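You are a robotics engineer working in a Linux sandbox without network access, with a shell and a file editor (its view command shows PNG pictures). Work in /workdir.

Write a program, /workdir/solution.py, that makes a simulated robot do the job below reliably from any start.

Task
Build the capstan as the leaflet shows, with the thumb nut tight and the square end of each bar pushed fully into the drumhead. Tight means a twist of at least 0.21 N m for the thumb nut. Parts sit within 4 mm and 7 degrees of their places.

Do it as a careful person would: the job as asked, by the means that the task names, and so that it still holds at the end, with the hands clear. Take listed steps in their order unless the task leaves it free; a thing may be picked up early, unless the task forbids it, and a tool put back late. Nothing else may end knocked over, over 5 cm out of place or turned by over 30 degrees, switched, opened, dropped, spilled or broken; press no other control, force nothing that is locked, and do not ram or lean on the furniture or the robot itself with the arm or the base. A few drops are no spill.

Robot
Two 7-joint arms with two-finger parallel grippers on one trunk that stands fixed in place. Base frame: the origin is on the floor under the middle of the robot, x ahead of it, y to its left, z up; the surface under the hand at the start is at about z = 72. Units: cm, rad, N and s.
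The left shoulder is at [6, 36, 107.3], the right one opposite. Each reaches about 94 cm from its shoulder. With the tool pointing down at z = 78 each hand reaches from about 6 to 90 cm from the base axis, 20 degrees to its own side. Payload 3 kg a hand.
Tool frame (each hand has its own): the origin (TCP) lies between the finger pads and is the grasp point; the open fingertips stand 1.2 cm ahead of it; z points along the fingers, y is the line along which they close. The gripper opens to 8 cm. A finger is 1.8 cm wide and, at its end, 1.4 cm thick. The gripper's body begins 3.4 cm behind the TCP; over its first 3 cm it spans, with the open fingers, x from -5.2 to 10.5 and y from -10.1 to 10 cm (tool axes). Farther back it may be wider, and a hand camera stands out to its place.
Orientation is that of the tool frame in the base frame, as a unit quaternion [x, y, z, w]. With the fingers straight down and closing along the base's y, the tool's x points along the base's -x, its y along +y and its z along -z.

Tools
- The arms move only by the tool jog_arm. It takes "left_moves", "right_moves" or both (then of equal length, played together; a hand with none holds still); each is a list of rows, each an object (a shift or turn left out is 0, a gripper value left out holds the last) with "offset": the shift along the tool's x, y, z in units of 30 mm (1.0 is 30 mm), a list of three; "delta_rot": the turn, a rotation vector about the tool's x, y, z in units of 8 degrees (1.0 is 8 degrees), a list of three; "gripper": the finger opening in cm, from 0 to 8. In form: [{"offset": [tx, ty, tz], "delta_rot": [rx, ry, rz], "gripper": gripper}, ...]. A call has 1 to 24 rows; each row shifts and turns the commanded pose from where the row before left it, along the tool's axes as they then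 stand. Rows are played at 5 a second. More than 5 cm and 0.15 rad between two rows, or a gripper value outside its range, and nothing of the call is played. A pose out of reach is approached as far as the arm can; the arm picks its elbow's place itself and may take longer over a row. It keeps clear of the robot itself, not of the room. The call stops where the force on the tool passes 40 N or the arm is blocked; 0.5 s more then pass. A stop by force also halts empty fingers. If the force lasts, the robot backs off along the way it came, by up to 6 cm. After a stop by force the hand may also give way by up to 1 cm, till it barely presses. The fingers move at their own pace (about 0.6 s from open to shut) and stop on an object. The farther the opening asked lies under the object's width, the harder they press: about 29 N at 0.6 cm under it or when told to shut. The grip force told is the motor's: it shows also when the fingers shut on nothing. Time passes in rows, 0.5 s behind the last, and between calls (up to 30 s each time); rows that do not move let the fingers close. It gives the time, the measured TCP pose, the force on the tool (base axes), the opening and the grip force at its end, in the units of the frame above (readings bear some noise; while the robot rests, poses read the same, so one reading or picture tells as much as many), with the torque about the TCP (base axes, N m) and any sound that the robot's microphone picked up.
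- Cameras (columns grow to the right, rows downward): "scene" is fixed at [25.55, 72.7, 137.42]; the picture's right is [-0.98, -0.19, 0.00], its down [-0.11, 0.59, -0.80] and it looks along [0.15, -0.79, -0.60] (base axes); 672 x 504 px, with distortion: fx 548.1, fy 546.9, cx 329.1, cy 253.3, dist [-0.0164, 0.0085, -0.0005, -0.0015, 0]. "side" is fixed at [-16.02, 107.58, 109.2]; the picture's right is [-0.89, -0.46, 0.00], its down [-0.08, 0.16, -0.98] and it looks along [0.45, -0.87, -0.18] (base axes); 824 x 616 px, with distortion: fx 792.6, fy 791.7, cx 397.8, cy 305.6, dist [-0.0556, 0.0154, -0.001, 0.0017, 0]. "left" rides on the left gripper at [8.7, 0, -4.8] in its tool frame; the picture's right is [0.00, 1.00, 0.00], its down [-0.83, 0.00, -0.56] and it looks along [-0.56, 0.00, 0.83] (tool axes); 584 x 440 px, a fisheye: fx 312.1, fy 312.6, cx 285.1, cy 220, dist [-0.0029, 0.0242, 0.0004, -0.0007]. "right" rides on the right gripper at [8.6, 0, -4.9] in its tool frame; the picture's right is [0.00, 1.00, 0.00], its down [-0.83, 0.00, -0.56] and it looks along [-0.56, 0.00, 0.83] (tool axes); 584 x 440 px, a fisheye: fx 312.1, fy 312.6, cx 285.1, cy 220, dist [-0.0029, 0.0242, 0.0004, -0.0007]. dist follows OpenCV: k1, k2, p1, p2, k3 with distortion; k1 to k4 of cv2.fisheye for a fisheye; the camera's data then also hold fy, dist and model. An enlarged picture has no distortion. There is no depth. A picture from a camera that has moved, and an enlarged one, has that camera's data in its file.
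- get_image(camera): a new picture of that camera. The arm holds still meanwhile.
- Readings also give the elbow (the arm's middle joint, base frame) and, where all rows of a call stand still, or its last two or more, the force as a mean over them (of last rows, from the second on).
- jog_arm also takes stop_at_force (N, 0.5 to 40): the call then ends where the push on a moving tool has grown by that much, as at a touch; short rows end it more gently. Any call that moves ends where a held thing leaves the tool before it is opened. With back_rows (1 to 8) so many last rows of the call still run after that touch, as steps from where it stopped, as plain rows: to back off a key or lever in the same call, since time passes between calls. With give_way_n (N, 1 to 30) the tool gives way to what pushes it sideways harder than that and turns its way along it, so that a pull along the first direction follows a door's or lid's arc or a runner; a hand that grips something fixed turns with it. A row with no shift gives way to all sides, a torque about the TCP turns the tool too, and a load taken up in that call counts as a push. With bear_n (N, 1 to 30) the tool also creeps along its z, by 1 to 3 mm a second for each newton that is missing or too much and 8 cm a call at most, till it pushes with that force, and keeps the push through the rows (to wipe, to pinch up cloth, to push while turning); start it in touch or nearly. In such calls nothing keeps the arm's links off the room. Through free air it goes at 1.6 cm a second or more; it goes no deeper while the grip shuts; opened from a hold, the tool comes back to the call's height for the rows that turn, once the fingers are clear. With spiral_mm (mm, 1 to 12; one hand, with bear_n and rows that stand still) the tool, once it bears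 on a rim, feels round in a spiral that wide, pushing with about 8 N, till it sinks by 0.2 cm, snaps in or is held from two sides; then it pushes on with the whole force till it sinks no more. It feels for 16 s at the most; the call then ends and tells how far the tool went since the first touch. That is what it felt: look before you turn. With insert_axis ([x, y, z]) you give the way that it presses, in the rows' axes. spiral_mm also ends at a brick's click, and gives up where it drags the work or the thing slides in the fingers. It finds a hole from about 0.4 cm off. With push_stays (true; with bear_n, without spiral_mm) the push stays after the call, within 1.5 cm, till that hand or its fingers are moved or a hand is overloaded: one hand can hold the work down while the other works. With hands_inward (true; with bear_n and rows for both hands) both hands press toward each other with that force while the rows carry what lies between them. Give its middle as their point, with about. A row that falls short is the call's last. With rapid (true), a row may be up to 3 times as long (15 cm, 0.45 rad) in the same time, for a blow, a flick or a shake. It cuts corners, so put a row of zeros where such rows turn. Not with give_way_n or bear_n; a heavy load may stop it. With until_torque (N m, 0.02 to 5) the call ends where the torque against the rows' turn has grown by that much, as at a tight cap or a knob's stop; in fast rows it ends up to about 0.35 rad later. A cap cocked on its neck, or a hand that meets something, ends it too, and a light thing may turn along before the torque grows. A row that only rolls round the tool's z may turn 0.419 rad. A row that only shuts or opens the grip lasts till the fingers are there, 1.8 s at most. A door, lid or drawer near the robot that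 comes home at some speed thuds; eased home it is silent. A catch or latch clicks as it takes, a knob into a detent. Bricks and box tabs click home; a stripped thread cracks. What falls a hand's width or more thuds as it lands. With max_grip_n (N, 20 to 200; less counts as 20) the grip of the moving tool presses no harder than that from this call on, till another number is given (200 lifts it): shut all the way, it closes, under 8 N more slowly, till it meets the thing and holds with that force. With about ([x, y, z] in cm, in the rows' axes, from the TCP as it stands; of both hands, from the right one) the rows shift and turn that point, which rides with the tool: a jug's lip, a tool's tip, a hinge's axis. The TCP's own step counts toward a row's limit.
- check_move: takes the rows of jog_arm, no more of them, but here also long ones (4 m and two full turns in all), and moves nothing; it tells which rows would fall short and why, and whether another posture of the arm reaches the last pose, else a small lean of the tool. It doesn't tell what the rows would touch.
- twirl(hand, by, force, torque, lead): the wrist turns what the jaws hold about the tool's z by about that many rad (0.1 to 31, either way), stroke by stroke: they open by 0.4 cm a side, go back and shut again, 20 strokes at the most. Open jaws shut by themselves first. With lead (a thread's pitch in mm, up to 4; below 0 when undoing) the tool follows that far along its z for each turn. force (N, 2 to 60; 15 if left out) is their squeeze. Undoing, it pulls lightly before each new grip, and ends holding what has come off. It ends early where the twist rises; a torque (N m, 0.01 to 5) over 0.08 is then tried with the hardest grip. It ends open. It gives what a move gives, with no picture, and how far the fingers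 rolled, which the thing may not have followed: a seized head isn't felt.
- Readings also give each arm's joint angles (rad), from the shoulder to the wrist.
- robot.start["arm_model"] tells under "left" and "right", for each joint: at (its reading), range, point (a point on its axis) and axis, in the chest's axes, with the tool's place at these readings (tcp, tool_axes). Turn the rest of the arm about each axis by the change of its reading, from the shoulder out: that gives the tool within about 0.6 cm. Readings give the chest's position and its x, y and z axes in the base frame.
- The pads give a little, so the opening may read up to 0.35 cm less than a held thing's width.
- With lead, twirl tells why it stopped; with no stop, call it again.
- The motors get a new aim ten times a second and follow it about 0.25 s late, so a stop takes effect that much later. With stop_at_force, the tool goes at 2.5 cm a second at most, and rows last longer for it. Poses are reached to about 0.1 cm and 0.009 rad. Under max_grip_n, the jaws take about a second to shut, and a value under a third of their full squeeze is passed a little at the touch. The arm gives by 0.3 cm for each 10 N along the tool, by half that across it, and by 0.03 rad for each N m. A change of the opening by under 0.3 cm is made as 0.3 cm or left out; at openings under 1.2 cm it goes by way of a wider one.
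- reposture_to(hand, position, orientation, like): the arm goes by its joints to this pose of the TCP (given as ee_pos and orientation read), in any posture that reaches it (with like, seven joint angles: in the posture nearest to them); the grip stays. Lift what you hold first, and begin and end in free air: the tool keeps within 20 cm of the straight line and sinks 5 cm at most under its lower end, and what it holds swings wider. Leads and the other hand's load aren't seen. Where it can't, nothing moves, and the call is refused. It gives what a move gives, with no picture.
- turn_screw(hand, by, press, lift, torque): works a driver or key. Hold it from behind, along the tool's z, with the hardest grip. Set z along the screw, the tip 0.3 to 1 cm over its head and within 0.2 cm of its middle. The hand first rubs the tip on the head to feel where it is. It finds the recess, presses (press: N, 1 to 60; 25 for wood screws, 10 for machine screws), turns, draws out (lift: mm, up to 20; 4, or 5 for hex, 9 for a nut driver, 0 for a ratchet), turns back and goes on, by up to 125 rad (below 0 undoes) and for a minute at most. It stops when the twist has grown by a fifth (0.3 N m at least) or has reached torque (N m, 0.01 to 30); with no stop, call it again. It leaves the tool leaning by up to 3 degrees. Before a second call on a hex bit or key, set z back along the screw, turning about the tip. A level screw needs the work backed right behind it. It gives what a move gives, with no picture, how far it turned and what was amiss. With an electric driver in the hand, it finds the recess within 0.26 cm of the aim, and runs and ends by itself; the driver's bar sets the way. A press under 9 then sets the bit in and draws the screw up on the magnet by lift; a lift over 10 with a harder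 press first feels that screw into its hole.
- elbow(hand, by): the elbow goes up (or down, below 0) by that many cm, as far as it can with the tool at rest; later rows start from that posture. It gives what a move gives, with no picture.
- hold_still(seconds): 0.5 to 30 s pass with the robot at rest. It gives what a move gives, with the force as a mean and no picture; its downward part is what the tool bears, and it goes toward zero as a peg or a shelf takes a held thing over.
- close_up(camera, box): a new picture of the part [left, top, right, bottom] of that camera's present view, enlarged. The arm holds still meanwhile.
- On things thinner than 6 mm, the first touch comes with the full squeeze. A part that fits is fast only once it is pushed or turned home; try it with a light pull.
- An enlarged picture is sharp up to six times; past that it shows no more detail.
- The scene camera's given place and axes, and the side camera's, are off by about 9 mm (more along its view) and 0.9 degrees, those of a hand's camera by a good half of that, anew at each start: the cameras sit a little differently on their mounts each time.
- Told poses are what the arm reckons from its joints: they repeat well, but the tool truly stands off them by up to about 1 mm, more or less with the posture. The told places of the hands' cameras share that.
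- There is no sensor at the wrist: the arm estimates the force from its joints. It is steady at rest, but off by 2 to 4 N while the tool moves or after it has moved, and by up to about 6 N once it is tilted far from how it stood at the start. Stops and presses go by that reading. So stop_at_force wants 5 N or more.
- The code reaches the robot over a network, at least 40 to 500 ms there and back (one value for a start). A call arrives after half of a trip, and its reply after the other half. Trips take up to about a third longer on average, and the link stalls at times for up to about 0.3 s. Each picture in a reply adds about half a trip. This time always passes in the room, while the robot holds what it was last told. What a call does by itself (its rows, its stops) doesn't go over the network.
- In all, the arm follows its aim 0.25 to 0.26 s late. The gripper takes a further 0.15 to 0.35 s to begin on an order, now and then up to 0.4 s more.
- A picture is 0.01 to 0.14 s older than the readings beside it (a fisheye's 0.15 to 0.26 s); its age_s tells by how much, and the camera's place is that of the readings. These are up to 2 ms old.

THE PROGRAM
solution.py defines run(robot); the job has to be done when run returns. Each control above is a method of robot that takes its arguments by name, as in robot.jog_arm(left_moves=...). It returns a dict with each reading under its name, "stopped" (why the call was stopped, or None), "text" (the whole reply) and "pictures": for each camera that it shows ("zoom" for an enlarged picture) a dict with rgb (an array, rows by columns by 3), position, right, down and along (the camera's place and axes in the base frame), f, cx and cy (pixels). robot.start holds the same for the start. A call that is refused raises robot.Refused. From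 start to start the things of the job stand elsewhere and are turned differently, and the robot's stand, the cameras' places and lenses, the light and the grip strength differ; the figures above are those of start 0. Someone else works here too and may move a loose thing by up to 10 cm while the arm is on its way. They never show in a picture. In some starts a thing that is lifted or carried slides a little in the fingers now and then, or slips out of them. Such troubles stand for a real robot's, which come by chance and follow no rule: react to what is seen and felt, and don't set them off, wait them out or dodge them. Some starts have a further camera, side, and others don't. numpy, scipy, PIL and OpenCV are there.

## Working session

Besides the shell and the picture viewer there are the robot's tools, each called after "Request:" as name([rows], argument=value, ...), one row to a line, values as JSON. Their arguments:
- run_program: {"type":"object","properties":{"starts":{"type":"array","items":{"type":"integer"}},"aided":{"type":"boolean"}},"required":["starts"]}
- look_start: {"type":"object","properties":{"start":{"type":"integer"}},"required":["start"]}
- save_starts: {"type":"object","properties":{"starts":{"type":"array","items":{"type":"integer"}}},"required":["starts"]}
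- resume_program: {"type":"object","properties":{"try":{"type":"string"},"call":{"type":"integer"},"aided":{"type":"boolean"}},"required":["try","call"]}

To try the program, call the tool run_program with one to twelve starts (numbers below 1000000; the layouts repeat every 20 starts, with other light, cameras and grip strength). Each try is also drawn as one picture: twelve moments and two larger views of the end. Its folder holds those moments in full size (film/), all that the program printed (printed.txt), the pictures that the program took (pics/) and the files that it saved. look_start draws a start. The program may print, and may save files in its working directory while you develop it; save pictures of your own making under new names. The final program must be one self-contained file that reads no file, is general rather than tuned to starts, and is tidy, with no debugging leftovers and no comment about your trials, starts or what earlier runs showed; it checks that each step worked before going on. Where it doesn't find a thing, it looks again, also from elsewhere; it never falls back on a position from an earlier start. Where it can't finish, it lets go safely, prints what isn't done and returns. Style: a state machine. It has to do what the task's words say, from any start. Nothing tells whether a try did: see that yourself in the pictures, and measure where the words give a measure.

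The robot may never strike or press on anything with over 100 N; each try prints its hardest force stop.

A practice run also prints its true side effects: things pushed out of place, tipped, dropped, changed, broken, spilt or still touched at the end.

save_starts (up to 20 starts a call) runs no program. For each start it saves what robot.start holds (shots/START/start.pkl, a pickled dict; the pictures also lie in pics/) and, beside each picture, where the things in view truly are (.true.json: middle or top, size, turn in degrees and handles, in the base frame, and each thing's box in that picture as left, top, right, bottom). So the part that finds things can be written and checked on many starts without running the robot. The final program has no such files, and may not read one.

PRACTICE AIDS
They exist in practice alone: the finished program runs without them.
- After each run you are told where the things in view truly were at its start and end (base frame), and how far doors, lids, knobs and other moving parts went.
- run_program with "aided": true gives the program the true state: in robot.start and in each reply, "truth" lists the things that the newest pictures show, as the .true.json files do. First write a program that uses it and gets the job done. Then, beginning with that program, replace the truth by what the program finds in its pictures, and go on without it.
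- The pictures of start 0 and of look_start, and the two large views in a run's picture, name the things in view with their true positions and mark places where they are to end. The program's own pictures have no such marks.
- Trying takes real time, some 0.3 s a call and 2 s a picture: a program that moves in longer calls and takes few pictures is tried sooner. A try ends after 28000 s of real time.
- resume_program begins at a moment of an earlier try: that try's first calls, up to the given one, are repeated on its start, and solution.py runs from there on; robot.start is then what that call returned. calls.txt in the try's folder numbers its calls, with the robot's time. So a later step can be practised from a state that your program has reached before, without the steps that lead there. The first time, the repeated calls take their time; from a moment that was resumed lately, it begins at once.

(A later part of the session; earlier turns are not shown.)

```bash
cd /workdir && cat src/d_search.py src/e_hand.py src/f_bench.py
```

```text
# ----------------------------------------------------------------------------
# Finding loose things by colour and outline
# ----------------------------------------------------------------------------

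MAT_LEVEL = 72.9
CELL = 0.15

# Logarithms of red and blue over green, less those of the mat.
HUES = {"mat": (0.0, 0.0), "table": (0.17, -0.14), "deck": (0.36, -0.41), "drum": (0.6, -0.47),
        "red": (1.0, -0.25), "ash": (0.35, -0.62), "brass": (0.43, -0.95)}


def hue(colours):
    logs = np.log(np.asarray(colours, float) + 2.0)
    return logs[..., ::2] - logs[..., 1:2]


def mat_hue(view):
    """The mat is the bluest wide patch before the robot."""
    spots = np.stack(np.meshgrid(np.arange(35.0, 75.0), np.arange(-30.0, 30.0), MAT_LEVEL), -1).reshape(-1, 3)
    pixels = view.project(spots)
    hues = hue(view.colours(pixels[view.shows(pixels)]))
    blueness = hues[:, 1] - hues[:, 0]
    return np.median(hues[blueness > np.percentile(blueness, 60)], axis=0)


class Kind:
    """A sort of thing: its shape, the hues that it shows and the ways in which it can rest."""

    def __init__(self, name, shape, hues, rests):
        self.name, self.shape, self.hues = name, shape, hues
        self.rests = []
        for tip, yaws in rests:
            body = Body(shape, tip)
            settled = shift(*-body.middle[:2], -body.points[:, 2].min()) @ tip
            self.rests += [turn(Z, yaw) @ settled for yaw in yaws]
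        self.radius = np.linalg.norm(body.points - body.middle, axis=1).max()


UPRIGHT = np.eye(4)
ALL_ROUND = range(0, 360, 15)
BARRELS = Kind("barrel", BARREL, ["deck"], [(UPRIGHT, range(0, 90, 6))])
WHELPS = Kind("whelp", WHELP, ["red"], [(tip, ALL_ROUND) for tip in (
    UPRIGHT, turn(X, 90), turn(X, -90), turn(Y, -90), turn(Y, 84), turn(X, 180))])
DRUMHEADS = Kind("drumhead", DRUMHEAD, ["drum"], [(UPRIGHT, [0]), (turn(X, 180), [0]), (turn(Y, 90), ALL_ROUND)])
NUTS = Kind("thumb nut", NUT, ["brass", "ash"], [
    (UPRIGHT, [0]), (turn(X, 180), [0]), (turn(Y, 35), range(0, 360, 45)), (turn(Y, 90), range(0, 360, 30))])
BARS = Kind("bar", BAR, ["ash", "brass", "deck"], [(UPRIGHT, range(0, 360, 5))])


class Plan:
    """A view laid flat on the mat, between two corners: the hue that is seen against each cell."""

    def __init__(self, view, low, high):
        self.eye, self.low = view.eye, np.asarray(low, float)
        xs, ys = (np.arange(a, b, CELL) for a, b in zip(low, high))
        pixels = view.project(np.stack(np.meshgrid(xs, ys, MAT_LEVEL), -1)[:, :, 0])
        hues = hue(view.colours(pixels)) - view.white
        self.seen = view.shows(pixels)
        self.hues = np.argmin([np.sum((hues - value) ** 2, -1) for value in HUES.values()], axis=0)

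    def mask(self, names):
        return self.seen & np.isin(self.hues, [list(HUES).index(name) for name in names])

    def cells(self, points):
        drop = np.maximum(self.eye[2] - points[..., 2:], 0.5)
        flat = self.eye[:2] + (points[..., :2] - self.eye[:2]) * (self.eye[2] - MAT_LEVEL) / drop
        return (flat - self.low) / CELL

    def point(self, cell, z):
        flat = self.low + CELL * np.asarray(cell)
        return np.r_[self.eye[:2] + (flat - self.eye[:2]) * (self.eye[2] - z) / (self.eye[2] - MAT_LEVEL), z]

    def draw(self, body, hues=None, corner=(0, 0), size=None):
        """The cells in which the body shows one of the hues, or shows at all."""
        canvas = np.zeros(self.seen.shape if size is None else size, np.uint8)
        for solid in sorted(body.shape, key=lambda solid: body.pose[2, :3] @ solid.middle):
            outline = cv2.convexHull(np.int32(8 * (self.cells(carry(body.pose, solid.points)) - corner)))
            cv2.fillConvexPoly(canvas, outline, int(hues is None or solid.material in hues), shift=3)
        return canvas


def grown(mask, cells):
    return cv2.dilate(np.uint8(mask), cv2.getStructuringElement(cv2.MORPH_ELLIPSE, (2 * cells + 1,) * 2))


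def match_rests(plan, kind, evidence, blob):
    """(score, share covered, body) for each way of resting, laid over the blob; the best first."""
    rows, columns = np.nonzero(blob)
    centre = (columns.mean(), rows.mean())
    matches = []
    for rest in kind.rests:
        body = Body(kind.shape, shift(z=MAT_LEVEL) @ rest)
        level = body.middle[2]
        body.pose = shift(*plan.point(centre, level)[:2]) @ body.pose
        cells = plan.cells(body.points)
        corner = np.floor(cells.min(0)).astype(int) - 3
        width, height = np.ceil(cells.max(0)).astype(int) + 4 - corner
        inside = plan.draw(body, kind.hues, corner, (height, width))
        left, top = columns.min() - width // 2, rows.min() - height // 2
        size = (int(np.ptp(columns) + width + 1), int(np.ptp(rows) + height + 1))
        window = cv2.warpAffine(evidence, np.float32([[1, 0, -left], [0, 1, -top]]), size, flags=cv2.INTER_NEAREST)
        scores = (cv2.matchTemplate(window, np.float32(inside), cv2.TM_CCORR)
                  - cv2.matchTemplate(np.maximum(window, 0), np.float32(grown(inside, 2) - inside), cv2.TM_CCORR) / 2)
        _, score, _, place = cv2.minMaxLoc(scores)
        moved = np.add(centre, place) + (left, top) - corner
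        body.pose = pose(plan.point(moved, level) - plan.point(centre, level)) @ body.pose
        matches.append((score, score / max(inside.sum(), 1), body))
    return sorted(matches, key=lambda match: -match[0])


def spot(plan, kind, known=()):
    """The things of a kind on the plan; each is a list of the poses that it may have, the best first."""
    unsure = ~plan.seen
    for body in known:
        unsure |= grown(plan.draw(body), 3) > 0
    mask = cv2.morphologyEx(np.uint8(plan.mask(kind.hues) & ~unsure), cv2.MORPH_OPEN, np.ones((2, 2))) > 0
    evidence = np.float32(np.where(unsure, 0, 2.0 * mask - 1))
    smallest = max(0.6, 0.12 * kind.radius**2) / CELL**2
    things = []
    for _ in range(20):
        labels, count = ndimage.label(grown(mask, 1))
        areas = ndimage.sum(mask, labels, np.arange(1, count + 1))
        if count == 0 or areas.max() < smallest:
            break
        blob = mask & (labels == 1 + np.argmax(areas))
        matches = match_rests(plan, kind, evidence, blob)
        score, covered, best = matches[0]
        explained = grown(plan.draw(best), 2) > 0
        if covered < 0.3 or not (explained & blob).any():
            mask &= ~blob
            continue
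        mask &= ~explained
        evidence[explained] = 0
        guesses = []
        for other, _, body in matches:
            alike = [guess for guess in guesses if np.allclose(guess.pose[2, :3], body.pose[2, :3])]
            if other > 0.5 * score and len(alike) < 4 and all(turn_between(body.pose, g.pose) > 25 for g in alike):
                guesses.append(body)
        things.append(guesses)
    return things


# ----------------------------------------------------------------------------
# The hands
# ----------------------------------------------------------------------------

DOWN = np.diag([-1.0, 1.0, -1.0, 1.0])


class Trouble(Exception):
    """A step did not go as planned."""


def stance(position, yaw, tilt=0.0):
    """A tool pose with the fingers down; its camera stands out opposite to yaw and rises with tilt."""
    return pose(position) @ turn(Z, yaw) @ turn(Y, tilt) @ DOWN


def stance_angles(tool):
    """Yaw, roll and tilt of a tool pose, in degrees."""
    return Rotation.from_matrix((tool @ DOWN)[:3, :3]).as_euler("ZXY", degrees=True)


class Hand:
    """One arm with its gripper and its camera."""

    def __init__(self, robot, readings, side):
        self.robot, self.readings, self.side = robot, readings, side
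        self.sign = 1 if side == "left" else -1
        self.shoulder = np.array([6.0, 36.0 * self.sign, 107.3])
        self.aim = self.pose
        self.lens = View(robot.start["pictures"][side])
        self.mount = inverse(self.pose) @ self.lens.pose
        self.white = None

    def reading(self, name):
        return np.array(self.readings[f"{self.side}_{name}"], float)

    @property
    def pose(self):
        return pose(self.reading("ee_pos"), Rotation.from_quat(self.reading("orientation")).as_matrix())

    @property
    def opening(self):
        return float(self.reading("grip_width"))

    @property
    def fingers(self):
        return Body(finger_shape(round(max(self.opening, 0.1), 1)), self.pose)

    def room(self, tool, opening, obstacles):
        """The least gap that the gripper and its camera would leave at a pose."""
        return min(clearance(Body(finger_shape(round(opening, 1)) + PALM, tool), obstacles),
                   clearance(Body([CAMERA], tool @ self.mount), obstacles))

    def bearing(self, tool):
        return heading(tool[:3, 3] - self.shoulder)

    def stretch(self, tool):
        """The least distance from shoulder to wrist for a tool pose; the straight arm has 71.9."""
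        x, y, z = carry(inverse(tool), self.shoulder)
        return np.hypot(np.hypot(x, y) - 8.8, z + 20.7)

    def wrist_yaw(self, tool):
        """The tool's yaw, counted within the turn that the wrist can make there."""
        middle = self.bearing(tool) - 45 * self.sign
        return middle + wrap(stance_angles(tool)[0] - middle)

    def path(self, goals, step):
        """Poses from the present aim through the goals, no further apart than one row may be."""
        poses = [self.aim]
        angles = stance_angles(self.aim)
        rough = self.bearing(self.aim) + self.sign * np.degrees(self.reading("joint angles")[6])
        angles[0] = rough + wrap(angles[0] - rough)
        for goal in goals:
            change = wrap(stance_angles(goal) - angles)
            if abs(change[0]) > 25:
                change[0] = self.wrist_yaw(goal) - angles[0]
            start, way = poses[-1][:3, 3], goal[:3, 3] - poses[-1][:3, 3]
            swing = np.hypot(change[0], change[2]) + abs(change[1])
            count = int(np.ceil(max(np.linalg.norm(way) / step, swing / min(8.2, 6 * step), 1e-3)))
            for share in np.arange(1, count + 1) / count:
                rotation = Rotation.from_euler("ZXY", angles + share * change, degrees=True).as_matrix()
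                poses.append(pose(start + share * way, rotation) @ DOWN)
            angles = angles + change
        return poses

    @staticmethod
    def rows(poses):
        steps = [untwist(inverse(a) @ b) for a, b in zip(poses, poses[1:])]
        return [{"offset": (s[:3] / 3).tolist(), "delta_rot": (np.degrees(s[3:]) / 8).tolist()} for s in steps]

    def call(self, control, **arguments):
        """Use a control that moves this hand; tells why it stopped early, if it did."""
        reply = getattr(self.robot, control)(**arguments)
        self.readings.update(reply)
        return reply["stopped"]

    def play(self, poses, grip=None, **options):
        """Lead the tool through the poses; tells why it stopped early, if it did."""
        rows = self.rows(poses)
        if grip is not None:
            rows[0]["gripper"] = float(grip)
        stopped = None
        for first in range(0, len(rows), 24):
            stopped = stopped or self.call("jog_arm", **{f"{self.side}_moves": rows[first:first + 24]}, **options)
        miss = untwist(inverse(poses[-1]) @ self.pose)
        if stopped or options.keys() - {"stop_at_force", "max_grip_n"} or np.linalg.norm(miss[:3]) > 0.6:
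            self.aim = self.pose
        else:
            self.aim = poses[-1] @ twist(0.25 * miss)
        return stopped

    def go(self, *goals, step=4.5, grip=None):
        """Move through free air."""
        poses = self.path(goals, step)
        stopped = self.play(poses + poses[-1:], grip)
        if stopped:
            raise Trouble(f"the {self.side} hand was stopped: {stopped}")
        miss = np.linalg.norm((self.pose - goals[-1])[:3, 3])
        if miss > 1.0 or turn_between(self.pose, goals[-1]) > 4:
            raise Trouble(f"the {self.side} hand falls short of its goal")

    def travel(self, goal, level, grip=None):
        """Rise to a safe level, go across and come down to the goal."""
        here = self.aim
        corners = [shift(z=level - tool[2, 3]) @ tool for tool in (here, goal) if tool[2, 3] < level]
        self.go(*corners, goal, grip=grip)

    def feel(self, goal, force, step=0.5):
        """Move until the goal is reached or the push has grown by force; true at a touch."""
        return bool(self.play(self.path([goal], step), stop_at_force=force))

    def grip(self, opening, **options):
        return self.play([self.aim] * 3, opening, **options)

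    def camera_stance(self, point, yaw, tilt, distance):
        """The tool pose from which the camera has the point in its middle at that distance."""
        tool = stance((0, 0, 0), yaw, tilt)
        return pose(point - carry(tool @ self.mount, distance * Z)) @ tool

    def look(self, points=None):
        """A picture from the hand's camera, enlarged to just show the points if there are any."""
        if points is None:
            picture = self.robot.get_image(camera=self.side)["pictures"][self.side]
        else:
            pixels = self.lens.lens(carry(inverse(self.pose @ self.mount), points))
            size = np.array([self.lens.width, self.lens.height]) - 1
            low, high = np.clip(pixels.min(0), 0, size), np.clip(pixels.max(0), 0, size)
            half = np.clip(np.max(high - low) / 2 + 8, 40, size / 2)
            middle = np.clip((low + high) / 2, half, size - half)
            window = [int(value) for value in (*(middle - half), *(middle + half))]
            picture = self.robot.close_up(camera=self.side, box=window)["pictures"]["zoom"]
        view = View(picture)
        view.tool, view.fingers = self.pose, self.fingers
        view.pose = view.tool @ self.mount
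        if self.white is None:
            self.white = mat_hue(view)
        view.white = self.white
        return view


# ----------------------------------------------------------------------------
# What is known of the bench
# ----------------------------------------------------------------------------

HOLE_DEPTH = 2.6
SIXTHS = range(0, 360, 60)


class Place:
    """Where a part belongs, in the barrel's frame; turns are the yaws that it may have there."""

    def __init__(self, kind, name, where, turns=(0,)):
        self.kind, self.name, self.where, self.turns = kind, name, where, turns
        self.filled = False


def leaflet_places():
    """The places in the order of the leaflet's steps."""
    whelp = shift(BARREL_FLAT + 0.03, 0, DECK_TOP)
    bar = shift(DRUM_RADIUS - HOLE_DEPTH, 0, BARREL_TOP + HOLE_LEVEL)
    return [*(Place(WHELPS, f"whelp {n + 1}", turn(Z, yaw) @ whelp) for n, yaw in enumerate(SIXTHS)),
            Place(DRUMHEADS, "drumhead", shift(z=BARREL_TOP), SIXTHS),
            Place(NUTS, "thumb nut", shift(z=BARREL_TOP + HUB_TOP), range(0, 360, 30)),
            *(Place(BARS, f"bar {n + 1}", turn(Z, yaw) @ bar) for n, yaw in enumerate(SIXTHS))]


def hole_yaw(views, drumhead, others):
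    """By how many degrees the bar holes in the rim are turned from the drumhead's x axis."""
    angles = np.radians(np.arange(0, 360, 0.25))
    outward = np.column_stack([np.cos(angles), np.sin(angles), 0 * angles])
    half = round(4 * np.degrees(HOLE_MOUTH / 2 / DRUM_RADIUS))
    score = np.zeros(240)
    for view in views:
        rings = [carry(drumhead.pose, DRUM_RADIUS * outward + (HOLE_LEVEL + z) * Z) for z in (-0.2, 0, 0.15, 0.3)]
        pixels = view.project(np.array(rings))
        light = np.log(view.colours(pixels).sum(-1) + DARK).mean(0)
        sight = rings[1] - view.eye
        facing = -np.sum(unit(sight) * (outward @ drumhead.pose[:3, :3].T), 1)
        free = cast([view.fingers, *others], view.eye, unit(sight))[0] > np.linalg.norm(sight, axis=1)
        seen = ndimage.minimum_filter1d((facing > 0.15) & free & view.shows(pixels).all(0), 25, mode="wrap")
        rise = ndimage.gaussian_filter1d(light, 3, order=1, mode="wrap") * facing * seen
        score += (np.roll(rise, -half) - np.roll(rise, half)).reshape(6, -1).sum(0)
    return wrap(np.argmax(score) / 4, 60), score.max()


class Bench:
    """The barrel with what has been fitted to it, the mat and the loose parts."""

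    def __init__(self, barrel, mat):
        self.barrel, self.mat = barrel, mat
        self.places = leaflet_places()
        self.loose = {}
        self.stands = []

    def body(self, place):
        return Body(place.kind.shape, self.barrel.pose @ place.where)

    def built(self):
        return [self.barrel] + [self.body(place) for place in self.places if place.filled]

    def things(self, but=None):
        """All that stands on the mat, except for one loose part."""
        loose = [body for bodies in self.loose.values() for body in bodies if body is not but]
        return self.built() + self.stands + loose

    def plan(self, view):
        """The view laid flat over the mat and the table round it, short of the leaflet."""
        corners = self.mat.points[:, :2]
        return Plan(view, corners.min(0) - (8, 12), corners.max(0) + (2, 12))

    def take_stock(self, views):
        """Note the loose parts that the views show."""
        plans = [self.plan(view) for view in views]
        self.loose = {}
        for kind in (DRUMHEADS, WHELPS, BARS, NUTS):
            sighted = [(np.linalg.norm(guesses[0].middle - plan.eye), guesses[0])
                       for plan in plans for guesses in spot(plan, kind, self.things())]
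            bodies = self.loose[kind] = []
            for _, body in sorted(sighted, key=lambda sighting: sighting[0]):
                if all(np.linalg.norm(body.middle - other.middle) > 3 for other in bodies):
                    bodies.append(body)


def find_mat(plan):
    """The mat as a flat box."""
    mask = cv2.morphologyEx(np.uint8(plan.mask(["mat"])), cv2.MORPH_OPEN, np.ones((9, 9)))
    labels, _ = ndimage.label(grown(mask, 6))
    rows, columns = np.nonzero(mask & (labels == 1 + np.argmax(np.bincount(labels.ravel())[1:])))
    return plan.low + CELL * np.column_stack([columns, rows])
```

```bash
cd /workdir && cat src/g_job.py dev/hooks.py dev/t16.py dev/res.py dev/skip.py
```

```text
# ----------------------------------------------------------------------------
# The job
# ----------------------------------------------------------------------------

class Grip:
    """A way to hold a part: the tool's pose in the part's frame and the width between the pads."""

    def __init__(self, tool, width):
        self.tool, self.width = tool, width


FITTING_GRIPS = {
    WHELPS: [Grip(stance((1.17, 0, WHELP_HEIGHT), 180, -6), 0.8)],
    DRUMHEADS: [Grip(stance((0, 0, DRUM_TOP + 1.4), yaw), 4.2) for yaw in range(30, 360, 60)],
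    NUTS: [Grip(stance((0, 0, 1.45), yaw), 2.7) for yaw in range(15, 360, 30)],
    BARS: [Grip(stance((3.9, 0, 0.37), 180), 0.8)],
}
TRAVEL_LEVEL = 92.0


def effort(stretch):
    """Grows steeply as the arm straightens or folds up."""
    return np.exp((min(stretch, 90.0) - 66.0) / 2) + np.exp((19.0 - stretch) / 2)


class State(Enum):
    FIND_BARREL = auto()
    CALIBRATE = auto()
    REVIEW = auto()
    SURVEY = auto()
    CHOOSE = auto()
    MEASURE = auto()
    GRASP = auto()
    SEAT_WHELP = auto()
    SEAT_DRUMHEAD = auto()
    SCREW_NUT = auto()
    PUSH_BAR = auto()
    CHECK = auto()
    RECOVER = auto()
    FINISH = auto()


FITTING_STATES = {WHELPS: State.SEAT_WHELP, DRUMHEADS: State.SEAT_DRUMHEAD, NUTS: State.SCREW_NUT, BARS: State.PUSH_BAR}


class Job:
    """The state machine; each state is the method of its name and returns the next state."""

    def __init__(self, robot):
        readings = dict(robot.start)
        self.hands = [Hand(robot, readings, side) for side in ("left", "right")]
        self.bench = None
        self.hand = self.place = self.part = self.grip = self.hold = None

    def run(self, state=State.FIND_BARREL):
        while state is not None:
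            try:
                state = getattr(self, state.name.lower())()
            except Trouble as trouble:
                print(f"{state.name}: {trouble}")
                state = State.RECOVER

    # ---- helpers ----

    def park(self, hand):
        spot_ = stance((36, 46 * hand.sign, 102), 0)
        if np.linalg.norm((hand.pose - spot_)[:3, 3]) > 2:
            hand.travel(spot_, TRAVEL_LEVEL)

    def use(self, hand):
        self.hand = hand
        self.park(next(other for other in self.hands if other is not hand))
        return hand

    def overview(self, x, y):
        views = []
        for hand in self.hands:
            hand.travel(stance((x, y + 19 * hand.sign, 106), 0, 25), TRAVEL_LEVEL, grip=8)
            views.append(hand.look())
        return views

    def look_at(self, point, yaw, distance, radius):
        hand = self.hand
        tools = [(abs(more) / 30 + abs(tilt + 8) / 30, hand.camera_stance(point, yaw + more, tilt, distance))
                 for tilt in (-8, 8, 25) for more in (0, 20, -20, 40, -40)]
        _, tool = min(tools, key=lambda item: item[0] + 5 * effort(hand.stretch(item[1])))
        hand.travel(tool, 88.0, grip=8)
        return hand.look(point + radius * np.r_[np.eye(3), -np.eye(3)])

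    # ---- states ----

    def find_barrel(self):
        views = self.overview(54, 0)
        plans = [Plan(view, (20, -60), (100, 60)) for view in views]
        corners = np.concatenate([find_mat(plan) for plan in plans])
        low, high = corners.min(0), corners.max(0)
        mat = Body([box(*zip(low, high), (MAT_LEVEL - 0.9, MAT_LEVEL), "mat")], np.eye(4))
        found = [(fit([view], guesses[0], [view.fingers], (1, 1, 0.3, 0, 0, 5), 1.5), guesses[0])
                 for view in views for guesses in spot(Plan(view, low - 4, high + 4), BARRELS)]
        share, barrel = max(found, key=lambda item: item[0])
        self.bench = Bench(barrel, mat)
        return State.CALIBRATE

    def calibrate(self):
        barrel = self.bench.barrel
        for hand in self.hands[::-1]:
            self.use(hand)
            point = barrel.position + 3 * Z
            views = []
            for yaw, tilt in ((0, 25), (0, -8), (80, -8), (80, 25), (-80, 25), (-80, -8), (-160, 0), (-160, 20)):
                tool = hand.camera_stance(point, hand.bearing(barrel.pose) + yaw * hand.sign, tilt, 25)
                if hand.stretch(tool) < 69 and len(views) < 6:
                    hand.travel(tool, 88.0)
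                    views.append(hand.look(barrel.points))
            for reach in (1.5, 0.3):
                mount, place = hand.mount, barrel.pose

                def arrange(values):
                    hand.mount, barrel.pose = mount @ twist(values[:6]), place @ twist(values[6:])
                    for view in views:
                        view.pose = view.tool @ hand.mount

                spread = (0.5, 0.5, 0.5, 0.01, 0.01, 0.01, 0.7, 0.7, 0.5, 0.002, 0.002, 0.03)
                share = adjust([(view, barrel) for view in views], [], arrange, spread, reach)
                barrel.pose = max((barrel.pose, barrel.pose @ turn(Z, 90)), key=lambda place: agreement(
                    views, Body(BARREL[3:4], place), [Body(BARREL[:3], place)]))
            print("calibrated", hand.side, len(views), share, hand.mount[:3, 3], barrel.position, heading(barrel.pose[:3, 0]))
        return State.SURVEY

    def survey(self):
        x, y, _ = self.bench.mat.middle
        self.bench.take_stock(self.overview(x, y))
        for kind, bodies in self.bench.loose.items():
            print(kind.name, [(b.middle.round(1).tolist(), round(heading(b.pose[:3, 0])), round(b.pose[2, 2], 1)) for b in bodies])
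        return State.CHOOSE

    def targets(self, place, grip):
        return [self.bench.barrel.pose @ place.where @ turn(Z, yaw) @ grip.tool for yaw in place.turns]

    def choose(self):
        bench = self.bench
        empty = [place for place in bench.places if not place.filled]
        if not empty:
            return State.FINISH
        kind = empty[0].kind
        places, parts = [place for place in empty if place.kind is kind], bench.loose[kind]
        if not parts:
            return State.SURVEY
        grip = FITTING_GRIPS[kind][0]
        backed = shift(3 if kind is BARS else 0)
        costs = np.array([[[effort(hand.stretch(self.targets(place, grip)[0] @ backed))
                            + effort(hand.stretch(stance(part.middle + 3 * Z, 0)))
                            for part in parts] for place in places] for hand in self.hands])
        pairs = zip(*linear_sum_assignment(costs.min(0)))
        row, column = min(pairs, key=lambda pair: np.linalg.norm(parts[pair[1]].middle - bench.barrel.position))
        self.place, self.part = places[row], parts[column]
        self.use(self.hands[np.argmin(costs[:, row, column])])
        print("CHOSE", self.place.name, heading((bench.barrel.pose @ self.place.where)[:3, 0]), self.hand.side, self.part.middle)
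        return State.MEASURE

    def measure(self):
        hand, bench, part, kind = self.hand, self.bench, self.part, self.place.kind
        others = bench.things(but=part)
        self.views, guesses = [], []
        point = part.middle
        for yaw in (0, 75):
            view = self.look_at(point, hand.bearing(part.pose) + yaw * hand.sign, 24, kind.radius + 2.5)
            self.views.append(view)
            sighted = spot(Plan(view, point[:2] - 12, point[:2] + 12), kind, bench.built())
            sighted = [g for g in sighted if np.linalg.norm((g[0].middle - point)[:2]) < 3]
            if not sighted:
                bench.loose[kind].remove(part)
                return State.SURVEY
            guesses += min(sighted, key=lambda g: np.linalg.norm(g[0].middle - point))
        guesses += [Body(WHELP_IN_HOLDER, guess.pose) for guess in guesses if kind is WHELPS and guess.pose[2, 2] > 0.9]
        shares = [fit(self.views, guess, others, (0.7, 0.7, 0.7, 1, 1, 8), 0.8, pivot=pose(guess.middle)) for guess in guesses]
        best = guesses[np.argmax(shares)]
        if kind is WHELPS:
            best = max((g for g in guesses if g.shape is WHELP_IN_HOLDER), key=lambda g: shares[guesses.index(g)])
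        part.pose, part.shape = best.pose, best.shape
        if kind is DRUMHEADS:
            yaw, strength = hole_yaw(self.views, part, others)
            print("holes", yaw, strength)
            part.pose = part.pose @ turn(Z, yaw)
        if kind is BARS:
            part.pose = max((part.pose @ turn(X, roll) for roll in range(0, 360, 90)), key=lambda place: place[2, 2])
        print("measured", max(shares), part.position, stance_angles(part.pose @ DOWN))
        return State.GRASP

    def grasp(self):
        hand, bench, part, kind = self.hand, self.bench, self.part, self.place.kind
        others = bench.things(but=part)

        def cost(grip):
            tool = part.pose @ grip.tool
            room = hand.room(tool, grip.width + 1.4, others)
            return 5 * (1 - room) + effort(hand.stretch(tool)) + abs(hand.wrist_yaw(tool) - hand.bearing(tool)) / 200

        grip = self.grip = min(FITTING_GRIPS[kind], key=cost)
        hand.travel(part.pose @ grip.tool @ shift(z=-3.5), 88.0, grip=min(8.0, grip.width + 3.5))
        view = hand.look(part.points)
        share = fit([view, *self.views], part, [view.fingers, *others], (0.2, 0.2, 0.2, 2, 2, 2), 0.3)
        fit([view], part, [view.fingers, *others], (0.08, 0.08, 0.03, 0.1, 0.1, 0.1), 0.2)
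        tool = part.pose @ grip.tool
        hand.go(tool @ shift(z=-2.2), grip=grip.width + 1.4)
        if hand.feel(tool, 10):
            raise Trouble("touched")
        self.hold = inverse(hand.pose) @ part.pose
        if part.shape is WHELP_IN_HOLDER:
            bench.stands.append(Body(HOLDER, part.pose))
        part.shape = kind.shape
        print("hold planned", untwist(grip.tool @ self.hold))
        hand.grip(0)
        if abs(hand.opening - grip.width) > 0.3:
            raise Trouble("missed")
        hand.go(shift(z=2) @ hand.aim, step=1.0)
        bench.loose[kind].remove(part)
        return FITTING_STATES[kind]

    def sight(self, points):
        """Measure the held part and the barrel in one picture."""
        hand, bench, part = self.hand, self.bench, self.part
        part.pose = hand.pose @ self.hold
        view = hand.look(np.r_[part.points, points])
        around = [view.fingers, *bench.built()]
        fit([view], part, around, (0.15, 0.04, 0.15, 0.5, 2, 0.7), 0.4, pivot=view.tool)
        self.hold = inverse(view.tool) @ part.pose
        print("hold seen", untwist(self.grip.tool @ self.hold))
        fit([view], bench.barrel, [part, *around], (0.3, 0.3, 0.15, 0.2, 0.2, 1), 0.5)
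        return view

    def tool_for(self, offset, yaw=0):
        return self.bench.barrel.pose @ self.place.where @ offset @ turn(Z, yaw) @ inverse(self.hold)

    def seat_miss(self, yaw=0):
        """Where the held part is, in the frame of its place."""
        return inverse(self.bench.barrel.pose @ self.place.where @ turn(Z, yaw)) @ self.hand.pose @ self.hold

    def insert(self, goal, out, yaw=0):
        """Push the held part in against the way out; where it catches, feel round for the opening."""
        hand = self.hand

        def gap():
            return carry(turn(Z, yaw) @ self.seat_miss(yaw), (0, 0, 0)) @ out

        for force in (10, 14):
            hand.feel(self.tool_for(goal, yaw), force, 0.2)
            print("felt", untwist(self.seat_miss(yaw)))
            if gap() < 0.25:
                return
        axis = -(inverse(hand.pose) @ self.bench.barrel.pose @ self.place.where)[:3, :3] @ out
        hand.play([hand.aim] * 3, bear_n=12, spiral_mm=3, insert_axis=axis.tolist())
        print("spiral", untwist(self.seat_miss(yaw)))
        if gap() > 0.25:
            raise Trouble("blocked")

    def seat_whelp(self):
        hand = self.hand
        hand.travel(self.tool_for(shift(1.0, 0, 2.0)), TRAVEL_LEVEL)
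        self.sight(carry(self.bench.barrel.pose @ self.place.where, [(5, 6, 0), (5, -6, 0), (6, 0, -1.6)]))
        hand.go(self.tool_for(shift(-0.02, 0, 1.6)), step=0.6)
        print("above", untwist(self.seat_miss()))
        self.insert(shift(-0.02), Z)
        hand.grip(1.4)
        hand.go(shift(z=2.5) @ hand.aim @ shift(0.3), step=1.0)
        return State.CHECK

    def free_yaw(self):
        hand = self.hand
        return min(self.place.turns, key=lambda yaw: abs(wrap(
            stance_angles(self.tool_for(UPRIGHT, yaw))[0] - hand.bearing(self.bench.barrel.pose))))

    def seat_drumhead(self):
        hand, bench = self.hand, self.bench
        yaw = self.free_yaw()
        hand.travel(self.tool_for(shift(z=5.0), yaw) @ shift(-7), TRAVEL_LEVEL)
        view = self.sight(bench.barrel.points)
        turned, strength = hole_yaw([view], self.part, [])
        print("holes", turned, strength)
        self.hold = self.hold @ turn(Z, turned)
        hand.go(self.tool_for(shift(z=5.0), yaw), self.tool_for(shift(z=4.4), yaw), step=2.0)
        print("above", untwist(self.seat_miss(yaw)))
        self.insert(UPRIGHT, Z, yaw)
        hand.grip(6.0)
        hand.go(shift(z=3) @ hand.aim, step=1.5)
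        return State.CHECK

    def screw_nut(self):
        hand, bench = self.hand, self.bench
        yaw = self.free_yaw()
        hand.travel(self.tool_for(shift(z=3.5), yaw) @ shift(-3), TRAVEL_LEVEL)
        view = self.sight(bench.barrel.points)
        hand.go(self.tool_for(shift(z=2.0), yaw), self.tool_for(shift(z=1.1), yaw), step=1.5)
        print("above", untwist(self.seat_miss(yaw)))
        hand.feel(self.tool_for(shift(z=0.0), yaw), 6, 0.15)
        print("touch", untwist(self.seat_miss(yaw)))
        for _ in range(3):
            hand.call("twirl", hand=hand.side, by=16, force=25, torque=0.28, lead=1.25)
            hand.aim = hand.pose
            print("twirled", untwist(self.seat_miss(yaw)), {k: v for k, v in hand.readings.items() if not k.startswith(("left", "right", "chest", "arm", "pic", "text", "truth"))})
            if "twist" in hand.readings["text"]:
                break
        hand.go(shift(z=3) @ hand.aim, step=1.5)
        return State.CHECK

    def push_bar(self):
        hand, bench = self.hand, self.bench
        hand.travel(self.tool_for(shift(HOLE_DEPTH + 1.2, 2.2, 7.0)), 89.0)
        seat = next(place for place in bench.places if place.kind is DRUMHEADS)
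        drum = bench.body(seat)
        view = self.sight(drum.points)
        drum = bench.body(seat)
        around = [view.fingers, self.part, *(b for b in bench.built() if b.shape is not DRUMHEAD)]
        fit([view], drum, around, (0.1, 0.1, 0.05, 0.2, 0.2, 0), 0.3)
        turned, strength = hole_yaw([view], drum, around)
        print("holes", turned, strength)
        self.place.where = inverse(bench.barrel.pose) @ drum.pose @ turn(Z, turned) @ inverse(seat.where) @ self.place.where
        hand.go(self.tool_for(shift(HOLE_DEPTH + 1.2, 0, 3.0)), self.tool_for(shift(HOLE_DEPTH + 1.2)), self.tool_for(shift(HOLE_DEPTH + 0.4)), step=2.0)
        print("before", untwist(self.seat_miss()))
        hand.look(np.r_[drum.points, self.hand.fingers.points[:6]])
        for force in (8, 14):
            hand.feel(self.tool_for(shift(-0.4)), force, 0.2)
            print("pushed", untwist(self.seat_miss()))
        hand.grip(1.8)
        hand.go(shift(z=3) @ hand.aim, step=1.5)
        return State.CHECK

    def check(self):
        self.place.filled = True
        return State.CHOOSE

    def recover(self):
        return None

    def finish(self):
        return None


def run(robot):
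    Job(robot).run()

# ---- development hooks ----
import pickle as _pk, time as _time
np.set_printoptions(precision=2, suppress=True, linewidth=200)
_N=[0]
_look=Hand.look
def _look2(self,points=None):
    v=_look(self,points); _N[0]+=1; v.n=_N[0]
    d={k:x for k,x in v.__dict__.items() if k not in('smooth','rgb','fingers')}; d['opening']=self.opening; d['side']=self.side; d['t']=self.readings['t']
    d['png']=cv2.imencode('.png',v.rgb.astype(np.uint8))[1]
    _pk.dump(d,open(f'v{v.n:03d}.pkl','wb')); print(f'  look v{v.n:03d}',self.side,'wide' if points is None else 'zoom'); return v
Hand.look=_look2
_call=Hand.call
_C=[0]
def _call2(self,control,**a):
    r=_call(self,control,**a); R=self.readings; s=self.side
    rows=a.get(s+'_moves',[]); opt={k:(np.round(x,2).tolist() if isinstance(x,(list,float)) else x) for k,x in a.items() if 'moves' not in k and k not in('hand','position','orientation','like')}
    print(f"    t{R['t']} {s[0]} {control[:5]} {len(rows)} {opt if opt else ''} p{self.pose[:3,3]} a{stance_angles(self.pose).round(1)} F{self.reading('ft_force').round(0)} M{self.reading('moment')} w{self.opening} j{np.degrees(self.reading('joint angles')).round().astype(int).tolist()}".replace(', ',' '), (r or '').replace('the force on the tool changed by as much as was asked','TOUCH').split('; the comm')[0][:150])
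    txt=R.get('text','')
    if control!='jog_arm' or 'sound' in txt or 'heard' in txt or 'spiral_mm' in a or 'bear_n' in a:
        txt=' | '.join(l for l in txt.split('\n') if l and not l.startswith(('left_','right_','chest','t:')))[:600]
        if txt: print('      TEXT',txt)
    return r
Hand.call=_call2
_fit=fit
def _dots(im,px,col):
    for u in px:
        if np.all(np.abs(u)<1e4): cv2.circle(im,(int(u[0]*8),int(u[1]*8)),5,col,-1,cv2.LINE_AA,3)
_F=[]
def fit(views,body,others,spread,reach,pivot=None,**k):
    p0=body.pose; r=_fit(views,body,others,spread,reach,pivot,**k)
    name=next((n for n,s in globals().items() if s is body.shape),'?')
    _F.append((name,[getattr(v,'n',0) for v in views],p0,body.pose,r))
    _pk.dump(_F,open('fits.pkl','wb'))
    d=untwist(inverse(p0)@body.pose)
    print(f'  fit#{len(_F)-1} {name} {[getattr(v,"n",0) for v in views]} share {r:.2f} at {body.position} d {d[:3]} {np.degrees(d[3:]).round(1)}')
    return r
_choose=Job.choose
def _choose2(self):
    b=self.bench
    def pb(x): return (next(n for n,s in globals().items() if s is x.shape),x.pose)
    st=dict(barrel=b.barrel.pose,mat=b.mat.points,places=[(p.name,p.where,p.filled) for p in b.places],stands=[pb(x) for x in b.stands],
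            loose={k.name:[pb(x) for x in v] for k,v in b.loose.items()},hands=[(h.mount,h.aim,h.white,{k:v for k,v in h.lens.__dict__.items() if k not in('rgb','smooth')}) for h in self.hands],t=self.hands[0].readings['t'])
    _pk.dump(st,open(f"state_{st['t']:.1f}.pkl",'wb')); print('STATE',st['t'])
    return _choose(self)
Job.choose=_choose2
def restore(robot,path):
    st=_pk.load(open(path,'rb')); job=Job.__new__(Job); R=dict(robot.start); job.hands=[]
    for side,(m,aim,white,lens) in zip(('left','right'),st['hands']):
        class Fake: start={'pictures':{side:dict(rgb=np.zeros((2,2,3)),right=X,down=Y,along=Z,position=X,f=1,cx=1,cy=1)}}
        h=Hand(Fake,R,side); h.robot=robot; h.lens.__dict__.update(lens); h.mount,h.aim,h.white=m,aim,white; job.hands.append(h)
    hands=job.hands
    class Fake2: start={**robot.start,'pictures':{s:Fake.start['pictures'][side] for s in('left','right')}}
    job.__init__(Fake2); job.hands=hands; job.robot=robot
    b=job.bench=Bench(Body(BARREL,st['barrel']),Body([Solid(st['mat'],'mat')],np.eye(4)))
    for p in b.places:
        for n,w,f in st['places']:
            if n==p.name: p.where,p.filled=w,f
    mk=lambda x: Body(globals()[x[0]],x[1])
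    b.stands=[mk(x) for x in st['stands']]
    b.loose={k:[mk(x) for x in st['loose'].get(k.name,[])] for k in (DRUMHEADS,WHELPS,BARS,NUTS)}
    return job
from dv import *
from scipy.optimize import least_squares
import time
def rot(v): return cv2.Rodrigues(np.asarray(v,float))[0]
class Arm:
    def __init__(s,st,side):
        m=st['arm_model'][side]; s.sign=1 if side=='left' else -1
        s.at,s.points,s.axes=(np.array(m[k],float) for k in('at','point','axis')); s.limits=np.array(m['range']).T+[[.1],[-.1]]
        s.home=pose(m['tcp'],np.array(m['tool_axes']).T); s.chest=pose(st['chest position'],np.array(st['chest axes']).T); s.shoulder=carry(s.chest,s.points[0])
    def tool(s,q,n=7):
        T=s.chest
        for p,a,x in list(zip(s.points,s.axes,q-s.at))[:n]:
            R=rot(a*x); T=T@pose(p-R@p,R)
        return T@s.home if n==7 else carry(T,s.points[n])
    def posture(s,tool):
        b=heading(tool[:3,3]-s.shoulder); roll=wrap(s.sign*(stance_angles(tool)[0]-b)+23)-23
        g=np.clip(np.radians([-s.sign*b,15,0,115,0,45,roll]),*s.limits); inv=inverse(tool)
        def res(q):
            M=inv@s.tool(q); return np.r_[M[:3,3],30*cv2.Rodrigues(M[:3,:3])[0].ravel(),0.3*q[2]]
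        r=least_squares(res,g,bounds=s.limits,ftol=1e-3,max_nfev=30)
        return r.x,np.linalg.norm(r.fun[:6])
for n in (0,5,9):
    st=pickle.load(open(f'/workdir/shots/{n}/start.pkl','rb')); print(st['left_orientation'],st['left_ee_pos'],st['right_ee_pos'],st['chest position'],st['right_joint angles'])
L,R=Arm(st,'left'),Arm(st,'right')
t=time.time()
for A,a,b in [(L,(49,18,92,90,-6),(49,4,92,-90,-6)),(L,(69,29,92,90,-6),(73,7,92,-150,-6)),(L,(33,36,106,0,0),(69,5,92,0,0)),(L,(37,30,92,0,0),(59,0,92,0,0)),
    (R,(35.5,-23,89,90,0),(49,10,89,-90,0)),(R,(56,-23,89,90,0),(57,5,89,-150,0)),(R,(76,-23,89,90,0),(61,5,89,-30,0)),(R,(49,2,92,41,25),(42,-4,91,41,-8)),(R,(49,0,92,-39,25),(47,2,92,121,25)),(R,(33,-36,106,0,0),(45,-19,106,0,25)),(R,(33,-36,106,0,0),(70,-19,88,0,0)),(L,(60,-20,89,90,0),(69,14,89,-90,0)),(L,(32.6,33.3,76.5,0,0),(32.6,33.3,86.5,0,12)),(R,(49,10,89,-110,0),(49,10,89,-125,0))]:
    (q0,e0),(q1,e1)=(A.posture(stance(p[:3],p[3],p[4])) for p in (a,b))
    P=np.array([A.tool(q0+(q1-q0)*s)[:3,3] for s in np.linspace(0,1,21)]); line=np.linspace(P[0],P[-1],21)
    print(a,b,'err %.2f %.2f'%(e0,e1),'z',(P[:,2]-line[:,2]).min().round(1),(P[:,2]-line[:,2]).max().round(1),'dev',np.linalg.norm(P-line,axis=1).max().round(1),np.degrees(q1).round(),'elbow y',A.tool(q1,3)[1].round())
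print(time.time()-t)

def run(robot):
    restore(robot,'/workdir/runs/012_start0/state_92.0.pkl').run(State.CHOOSE)

_lp=leaflet_places
def leaflet_places(): return _lp()[6:]
```

```bash
cd /workdir && cat dev/dv.py dev/kin.py && ls shots/0 shots/0/* runs/023_start0 | head -60 && cat shots/0/pics/*scene*.true.json | head -c 3000
```

```text
import sys,glob,pickle,json,os
import numpy as np,cv2
np.set_printoptions(precision=3,suppress=True,linewidth=200)
for f in sorted(glob.glob('/workdir/src/[a-y]_*.py')): exec(compile(open(f).read(),f,'exec'))
def load(path,err=np.eye(4)):
    d=pickle.load(open(path,'rb')); v=View(list(d['pictures'].values())[0]); v.pose=v.pose@err; v.reply=d; return v
def loadpic(png,err=np.eye(4)):
    c=json.load(open(png[:-4]+'.json')); c['rgb']=cv2.imread(png)[:,:,::-1]; v=View(c); v.pose=v.pose@err; return v
def bright(v,g=0.65,k=1):
    im=(255*(v.rgb[:,:,::-1]/255.)**g).astype(np.uint8).copy()
    return cv2.resize(im,None,fx=k,fy=k,interpolation=cv2.INTER_CUBIC) if k!=1 else im
def dots(im,px,col,k=1,r=0):
    for u in np.atleast_2d(px):
        if np.all(np.abs(u)<1e4): cv2.circle(im,(int(((u[0]+.5)*k-.5)*8),int(((u[1]+.5)*k-.5)*8)),max(4,r*8),col,-1,cv2.LINE_AA,3)
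def overlay(v,bodies,k=1,im=None,col=(0,255,0),sp=6):
    if im is None: im=bright(v,k=k)
    for b in bodies:
        e=carry(inverse(b.pose),v.eye)
        for s in b.shape:
            p,t=s.outline(e,b.pose[2,:3],sp*np.linalg.norm(e-s.middle)/v.focal[0])
            if not len(p): continue
            P=carry(b.pose,p); d=np.linalg.norm(P-v.eye,axis=1)
            ok=cast(bodies,v.eye,unit(P-v.eye))[0]>d-0.1
            dots(im,v.project(P[ok]),col,k)
    return im
def tile(ims,cols,path=None,H=None):
    if H: ims=[cv2.resize(i,(int(i.shape[1]*H/i.shape[0]),H),interpolation=cv2.INTER_AREA) for i in ims]
    h=max(i.shape[0] for i in ims); ims=[np.pad(i,((0,h-i.shape[0]),(0,0),(0,0))) for i in ims]
    rows=[np.hstack(ims[i:i+cols]) for i in range(0,len(ims),cols)]
    W=max(r.shape[1] for r in rows)
    out=np.vstack([np.pad(r,((0,0),(0,W-r.shape[1]),(0,0))) for r in rows])
    cv2.imwrite(path or '/workdir/m1.png',out)
def truth(s):
    th={}
    for f in glob.glob(f'/workdir/shots/{s}/pics/*.true.json'):
        for t in json.load(open(f))['things']: th[(t['name'],tuple(t['centre']))]=t
    return list(th.values())
def true_bodies(things):
    out=[]
    for t in things:
        c=np.array(t['centre']); R=turn(Z,t['yaw']); n=t['name']
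        if n=='capstan barrel': out.append(('barrel',Body(BARREL,pose(c)@R@shift(z=-5.85))))
        if n=='capstan whelp': out.append(('whelp',Body(WHELP,pose(c)@R@shift(-1.08,0,-2.9))))
        if n=='capstan bar': out.append(('bar',Body(BAR,pose(c)@R@shift(-5.2))))
        if n=='drumhead': out.append(('drum',Body(DRUMHEAD,pose(c)@R@shift(z=-1.62))))
        if n=='thumb nut': out.append(('nut',Body(NUT,pose(c)@R@shift(z=-.9))))
    return out
def lv(run,n):
    r=glob.glob(f'/workdir/runs/{run}*')[0]; d=pickle.load(open(f'{r}/v{n:03d}.pkl','rb'))
    v=View.__new__(View); v.__dict__.update(d); v.rgb=cv2.imdecode(d['png'],1).astype(np.float32); v.smooth=cv2.GaussianBlur(v.rgb,(0,0),0.8)
    v.fingers=Body(finger_shape(max(d['opening'],.1)),v.tool); return v
def fits(run): return pickle.load(open(glob.glob(f'/workdir/runs/{run}*')[0]+'/fits.pkl','rb'))
def show(run,ns,cols=3,H=440,path=None,raw=False,g=0.65):
    try: F=fits(run)
    except Exception: F=[]
    ims=[]
    for n in ns:
        v=lv(run,n); im=bright(v,g); best={}
        for name,vs,p0,p1,r in F:
            key=(name,tuple(np.round(p1[:2,3]/2.5)))
            if n in vs and name!='?' and r>=best.get(key,(0,))[0]: best[key]=(r,Body(globals()[name],p1))
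        if not raw:
            for r,b in best.values(): overlay(v,[b],im=im,sp=9,col=(0,255,0) if r>.55 else (0,0,255))
        cv2.putText(im,str(n),(5,25),0,0.8,(255,255,255),2); ims.append(im)
    tile(ims,cols,path,H)
def diag(v,body,others,g=0.6,k=1,mag=6):
    im=bright(v,g,k); p,n,st=expected_edges(v,body,others); px=v.project(carry(body.pose,p))
    off,good=find_edges(v,px,n,st,6.0)
    for u,nn,o,gd in zip(px,n,off,good):
        dots(im,u,(0,255,0) if gd and abs(o)<1.5 else (0,255,255) if gd else (255,0,255),k,1)
        if gd: cv2.line(im,tuple(np.int32(u*k*8)),tuple(np.int32((u+mag*o*nn)*k*8)),(255,255,255),1,cv2.LINE_AA,3)
    return im
from dv import *
st=pickle.load(open('/workdir/shots/0/start.pkl','rb'))
def fk(side,q):
    m=st['arm_model'][side]; T=shift(z=107.3); pts=[]
    for a,p,ax,qq in zip(m['at'],m['point'],m['axis'],q):
        pts.append(carry(T,p)); T=T@pose(p)@turn(np.array(ax),np.degrees(qq-a))@pose(-np.array(p))
    return np.array(pts),T@pose(m['tcp'],np.array(m['tool_axes']).T)
shots/0/start.pkl

runs/023_start0:
calls.txt
film
film.png
pics
printed.txt
solution.py

shots/0:
pics
start.pkl

shots/0/pics:
000_left.json
000_left.png
000_left.true.json
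000_right.json
000_right.png
000_right.true.json
000_scene.json
000_scene.png
000_scene.true.json
000_side.json
000_side.png
000_side.true.json
{"time_s": 0.0, "things": [{"name": "capstan whelp", "centre": [55.5, 18.5, 75.8], "size": [2.2, 0.8, 5.8], "yaw": -90.0, "tilt": 0, "foot_top_z": [72.9, 78.7], "box": [174, 332, 190, 364]}, {"name": "capstan whelp", "centre": [55.5, 24.0, 75.8], "size": [2.2, 0.8, 5.8], "yaw": -90.0, "tilt": 0, "foot_top_z": [72.9, 78.7], "box": [159, 360, 176, 392]}, {"name": "capstan whelp", "centre": [49.5, 18.5, 75.8], "size": [2.2, 0.8, 5.8], "yaw": -90.0, "tilt": 0, "foot_top_z": [72.9, 78.7], "box": [214, 337, 227, 369]}, {"name": "capstan whelp", "centre": [49.5, 24.0, 75.8], "size": [2.2, 0.8, 5.8], "yaw": -90.0, "tilt": 0, "foot_top_z": [72.9, 78.7], "box": [201, 365, 216, 399]}, {"name": "capstan whelp", "centre": [43.5, 18.5, 75.8], "size": [2.2, 0.8, 5.8], "yaw": -90.0, "tilt": 0, "foot_top_z": [72.9, 78.7], "box": [254, 342, 266, 375]}, {"name": "capstan whelp", "centre": [43.5, 24.0, 75.8], "size": [2.2, 0.8, 5.8], "yaw": -90.0, "tilt": 0, "foot_top_z": [72.9, 78.7], "box": [243, 371, 256, 404]}, {"name": "drumhead", "centre": [31.8, 3.1, 74.5], "size": [8.8, 8.8, 3.3], "yaw": 87.0, "tilt": 0, "foot_top_z": [72.9, 76.2], "box": [326, 287, 379, 332]}, {"name": "capstan bar", "centre": [56.5, -24.0, 74.1], "size": [10.4, 0.8, 0.8], "yaw": -90.0, "tilt": 0, "foot_top_z": [73.7, 74.5], "box": [246, 198, 262, 226]}, {"name": "capstan bar", "centre": [52.3, -24.0, 74.1], "size": [10.4, 0.8, 0.8], "yaw": -90.0, "tilt": 0, "foot_top_z": [73.7, 74.5], "box": [266, 200, 281, 228]}, {"name": "capstan bar", "centre": [48.1, -24.0, 74.1], "size": [10.4, 0.8, 0.8], "yaw": -90.0, "tilt": 0, "foot_top_z": [73.7, 74.5], "box": [286, 202, 299, 230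]}, {"name": "capstan bar", "centre": [43.9, -24.0, 74.1], "size": [10.4, 0.8, 0.8], "yaw": -90.0, "tilt": 0, "foot_top_z": [73.7, 74.5], "box": [306, 204, 318, 232]}, {"name": "capstan bar", "centre": [39.7, -24.0, 74.1], "size": [10.4, 0.8, 0.8], "yaw": -90.0, "tilt": 0, "foot_top_z": [73.7, 74.5], "box": [326, 206, 337, 234]}, {"name": "capstan bar", "centre": [35.5, -24.0, 74.1], "size": [10.4, 0.8, 0.8], "yaw": -90.0, "tilt": 0, "foot_top_z": [73.7, 74.5], "box": [347, 208, 357, 236]}, {"name": "thumb nut", "centre": [39.1, 31.1, 73.8], "size": [2.8, 2.8, 1.8], "yaw": -21.0, "tilt": 0, "foot_top_z": [72.9, 74.7], "box": [257, 434, 279, 457]}, {"name": "capstan barrel", "centre": [49.0, 0.0, 78.7], "size": [13.0, 13.0, 11.7], "yaw": -90.0, "tilt": 0, "foot_top_z": [72.9, 84.6], "box": [211, 236, 302, 319]}, {"name": "capstan leaflet", "centre": [78.0, -4.0, 85.3], "size": [42.0, 19.3, 26.5], "yaw": -81.0, "tilt": 0, "foot_top_z": [72.0, 98.5], "box": [-18, 138, 192, 344]}]}
```

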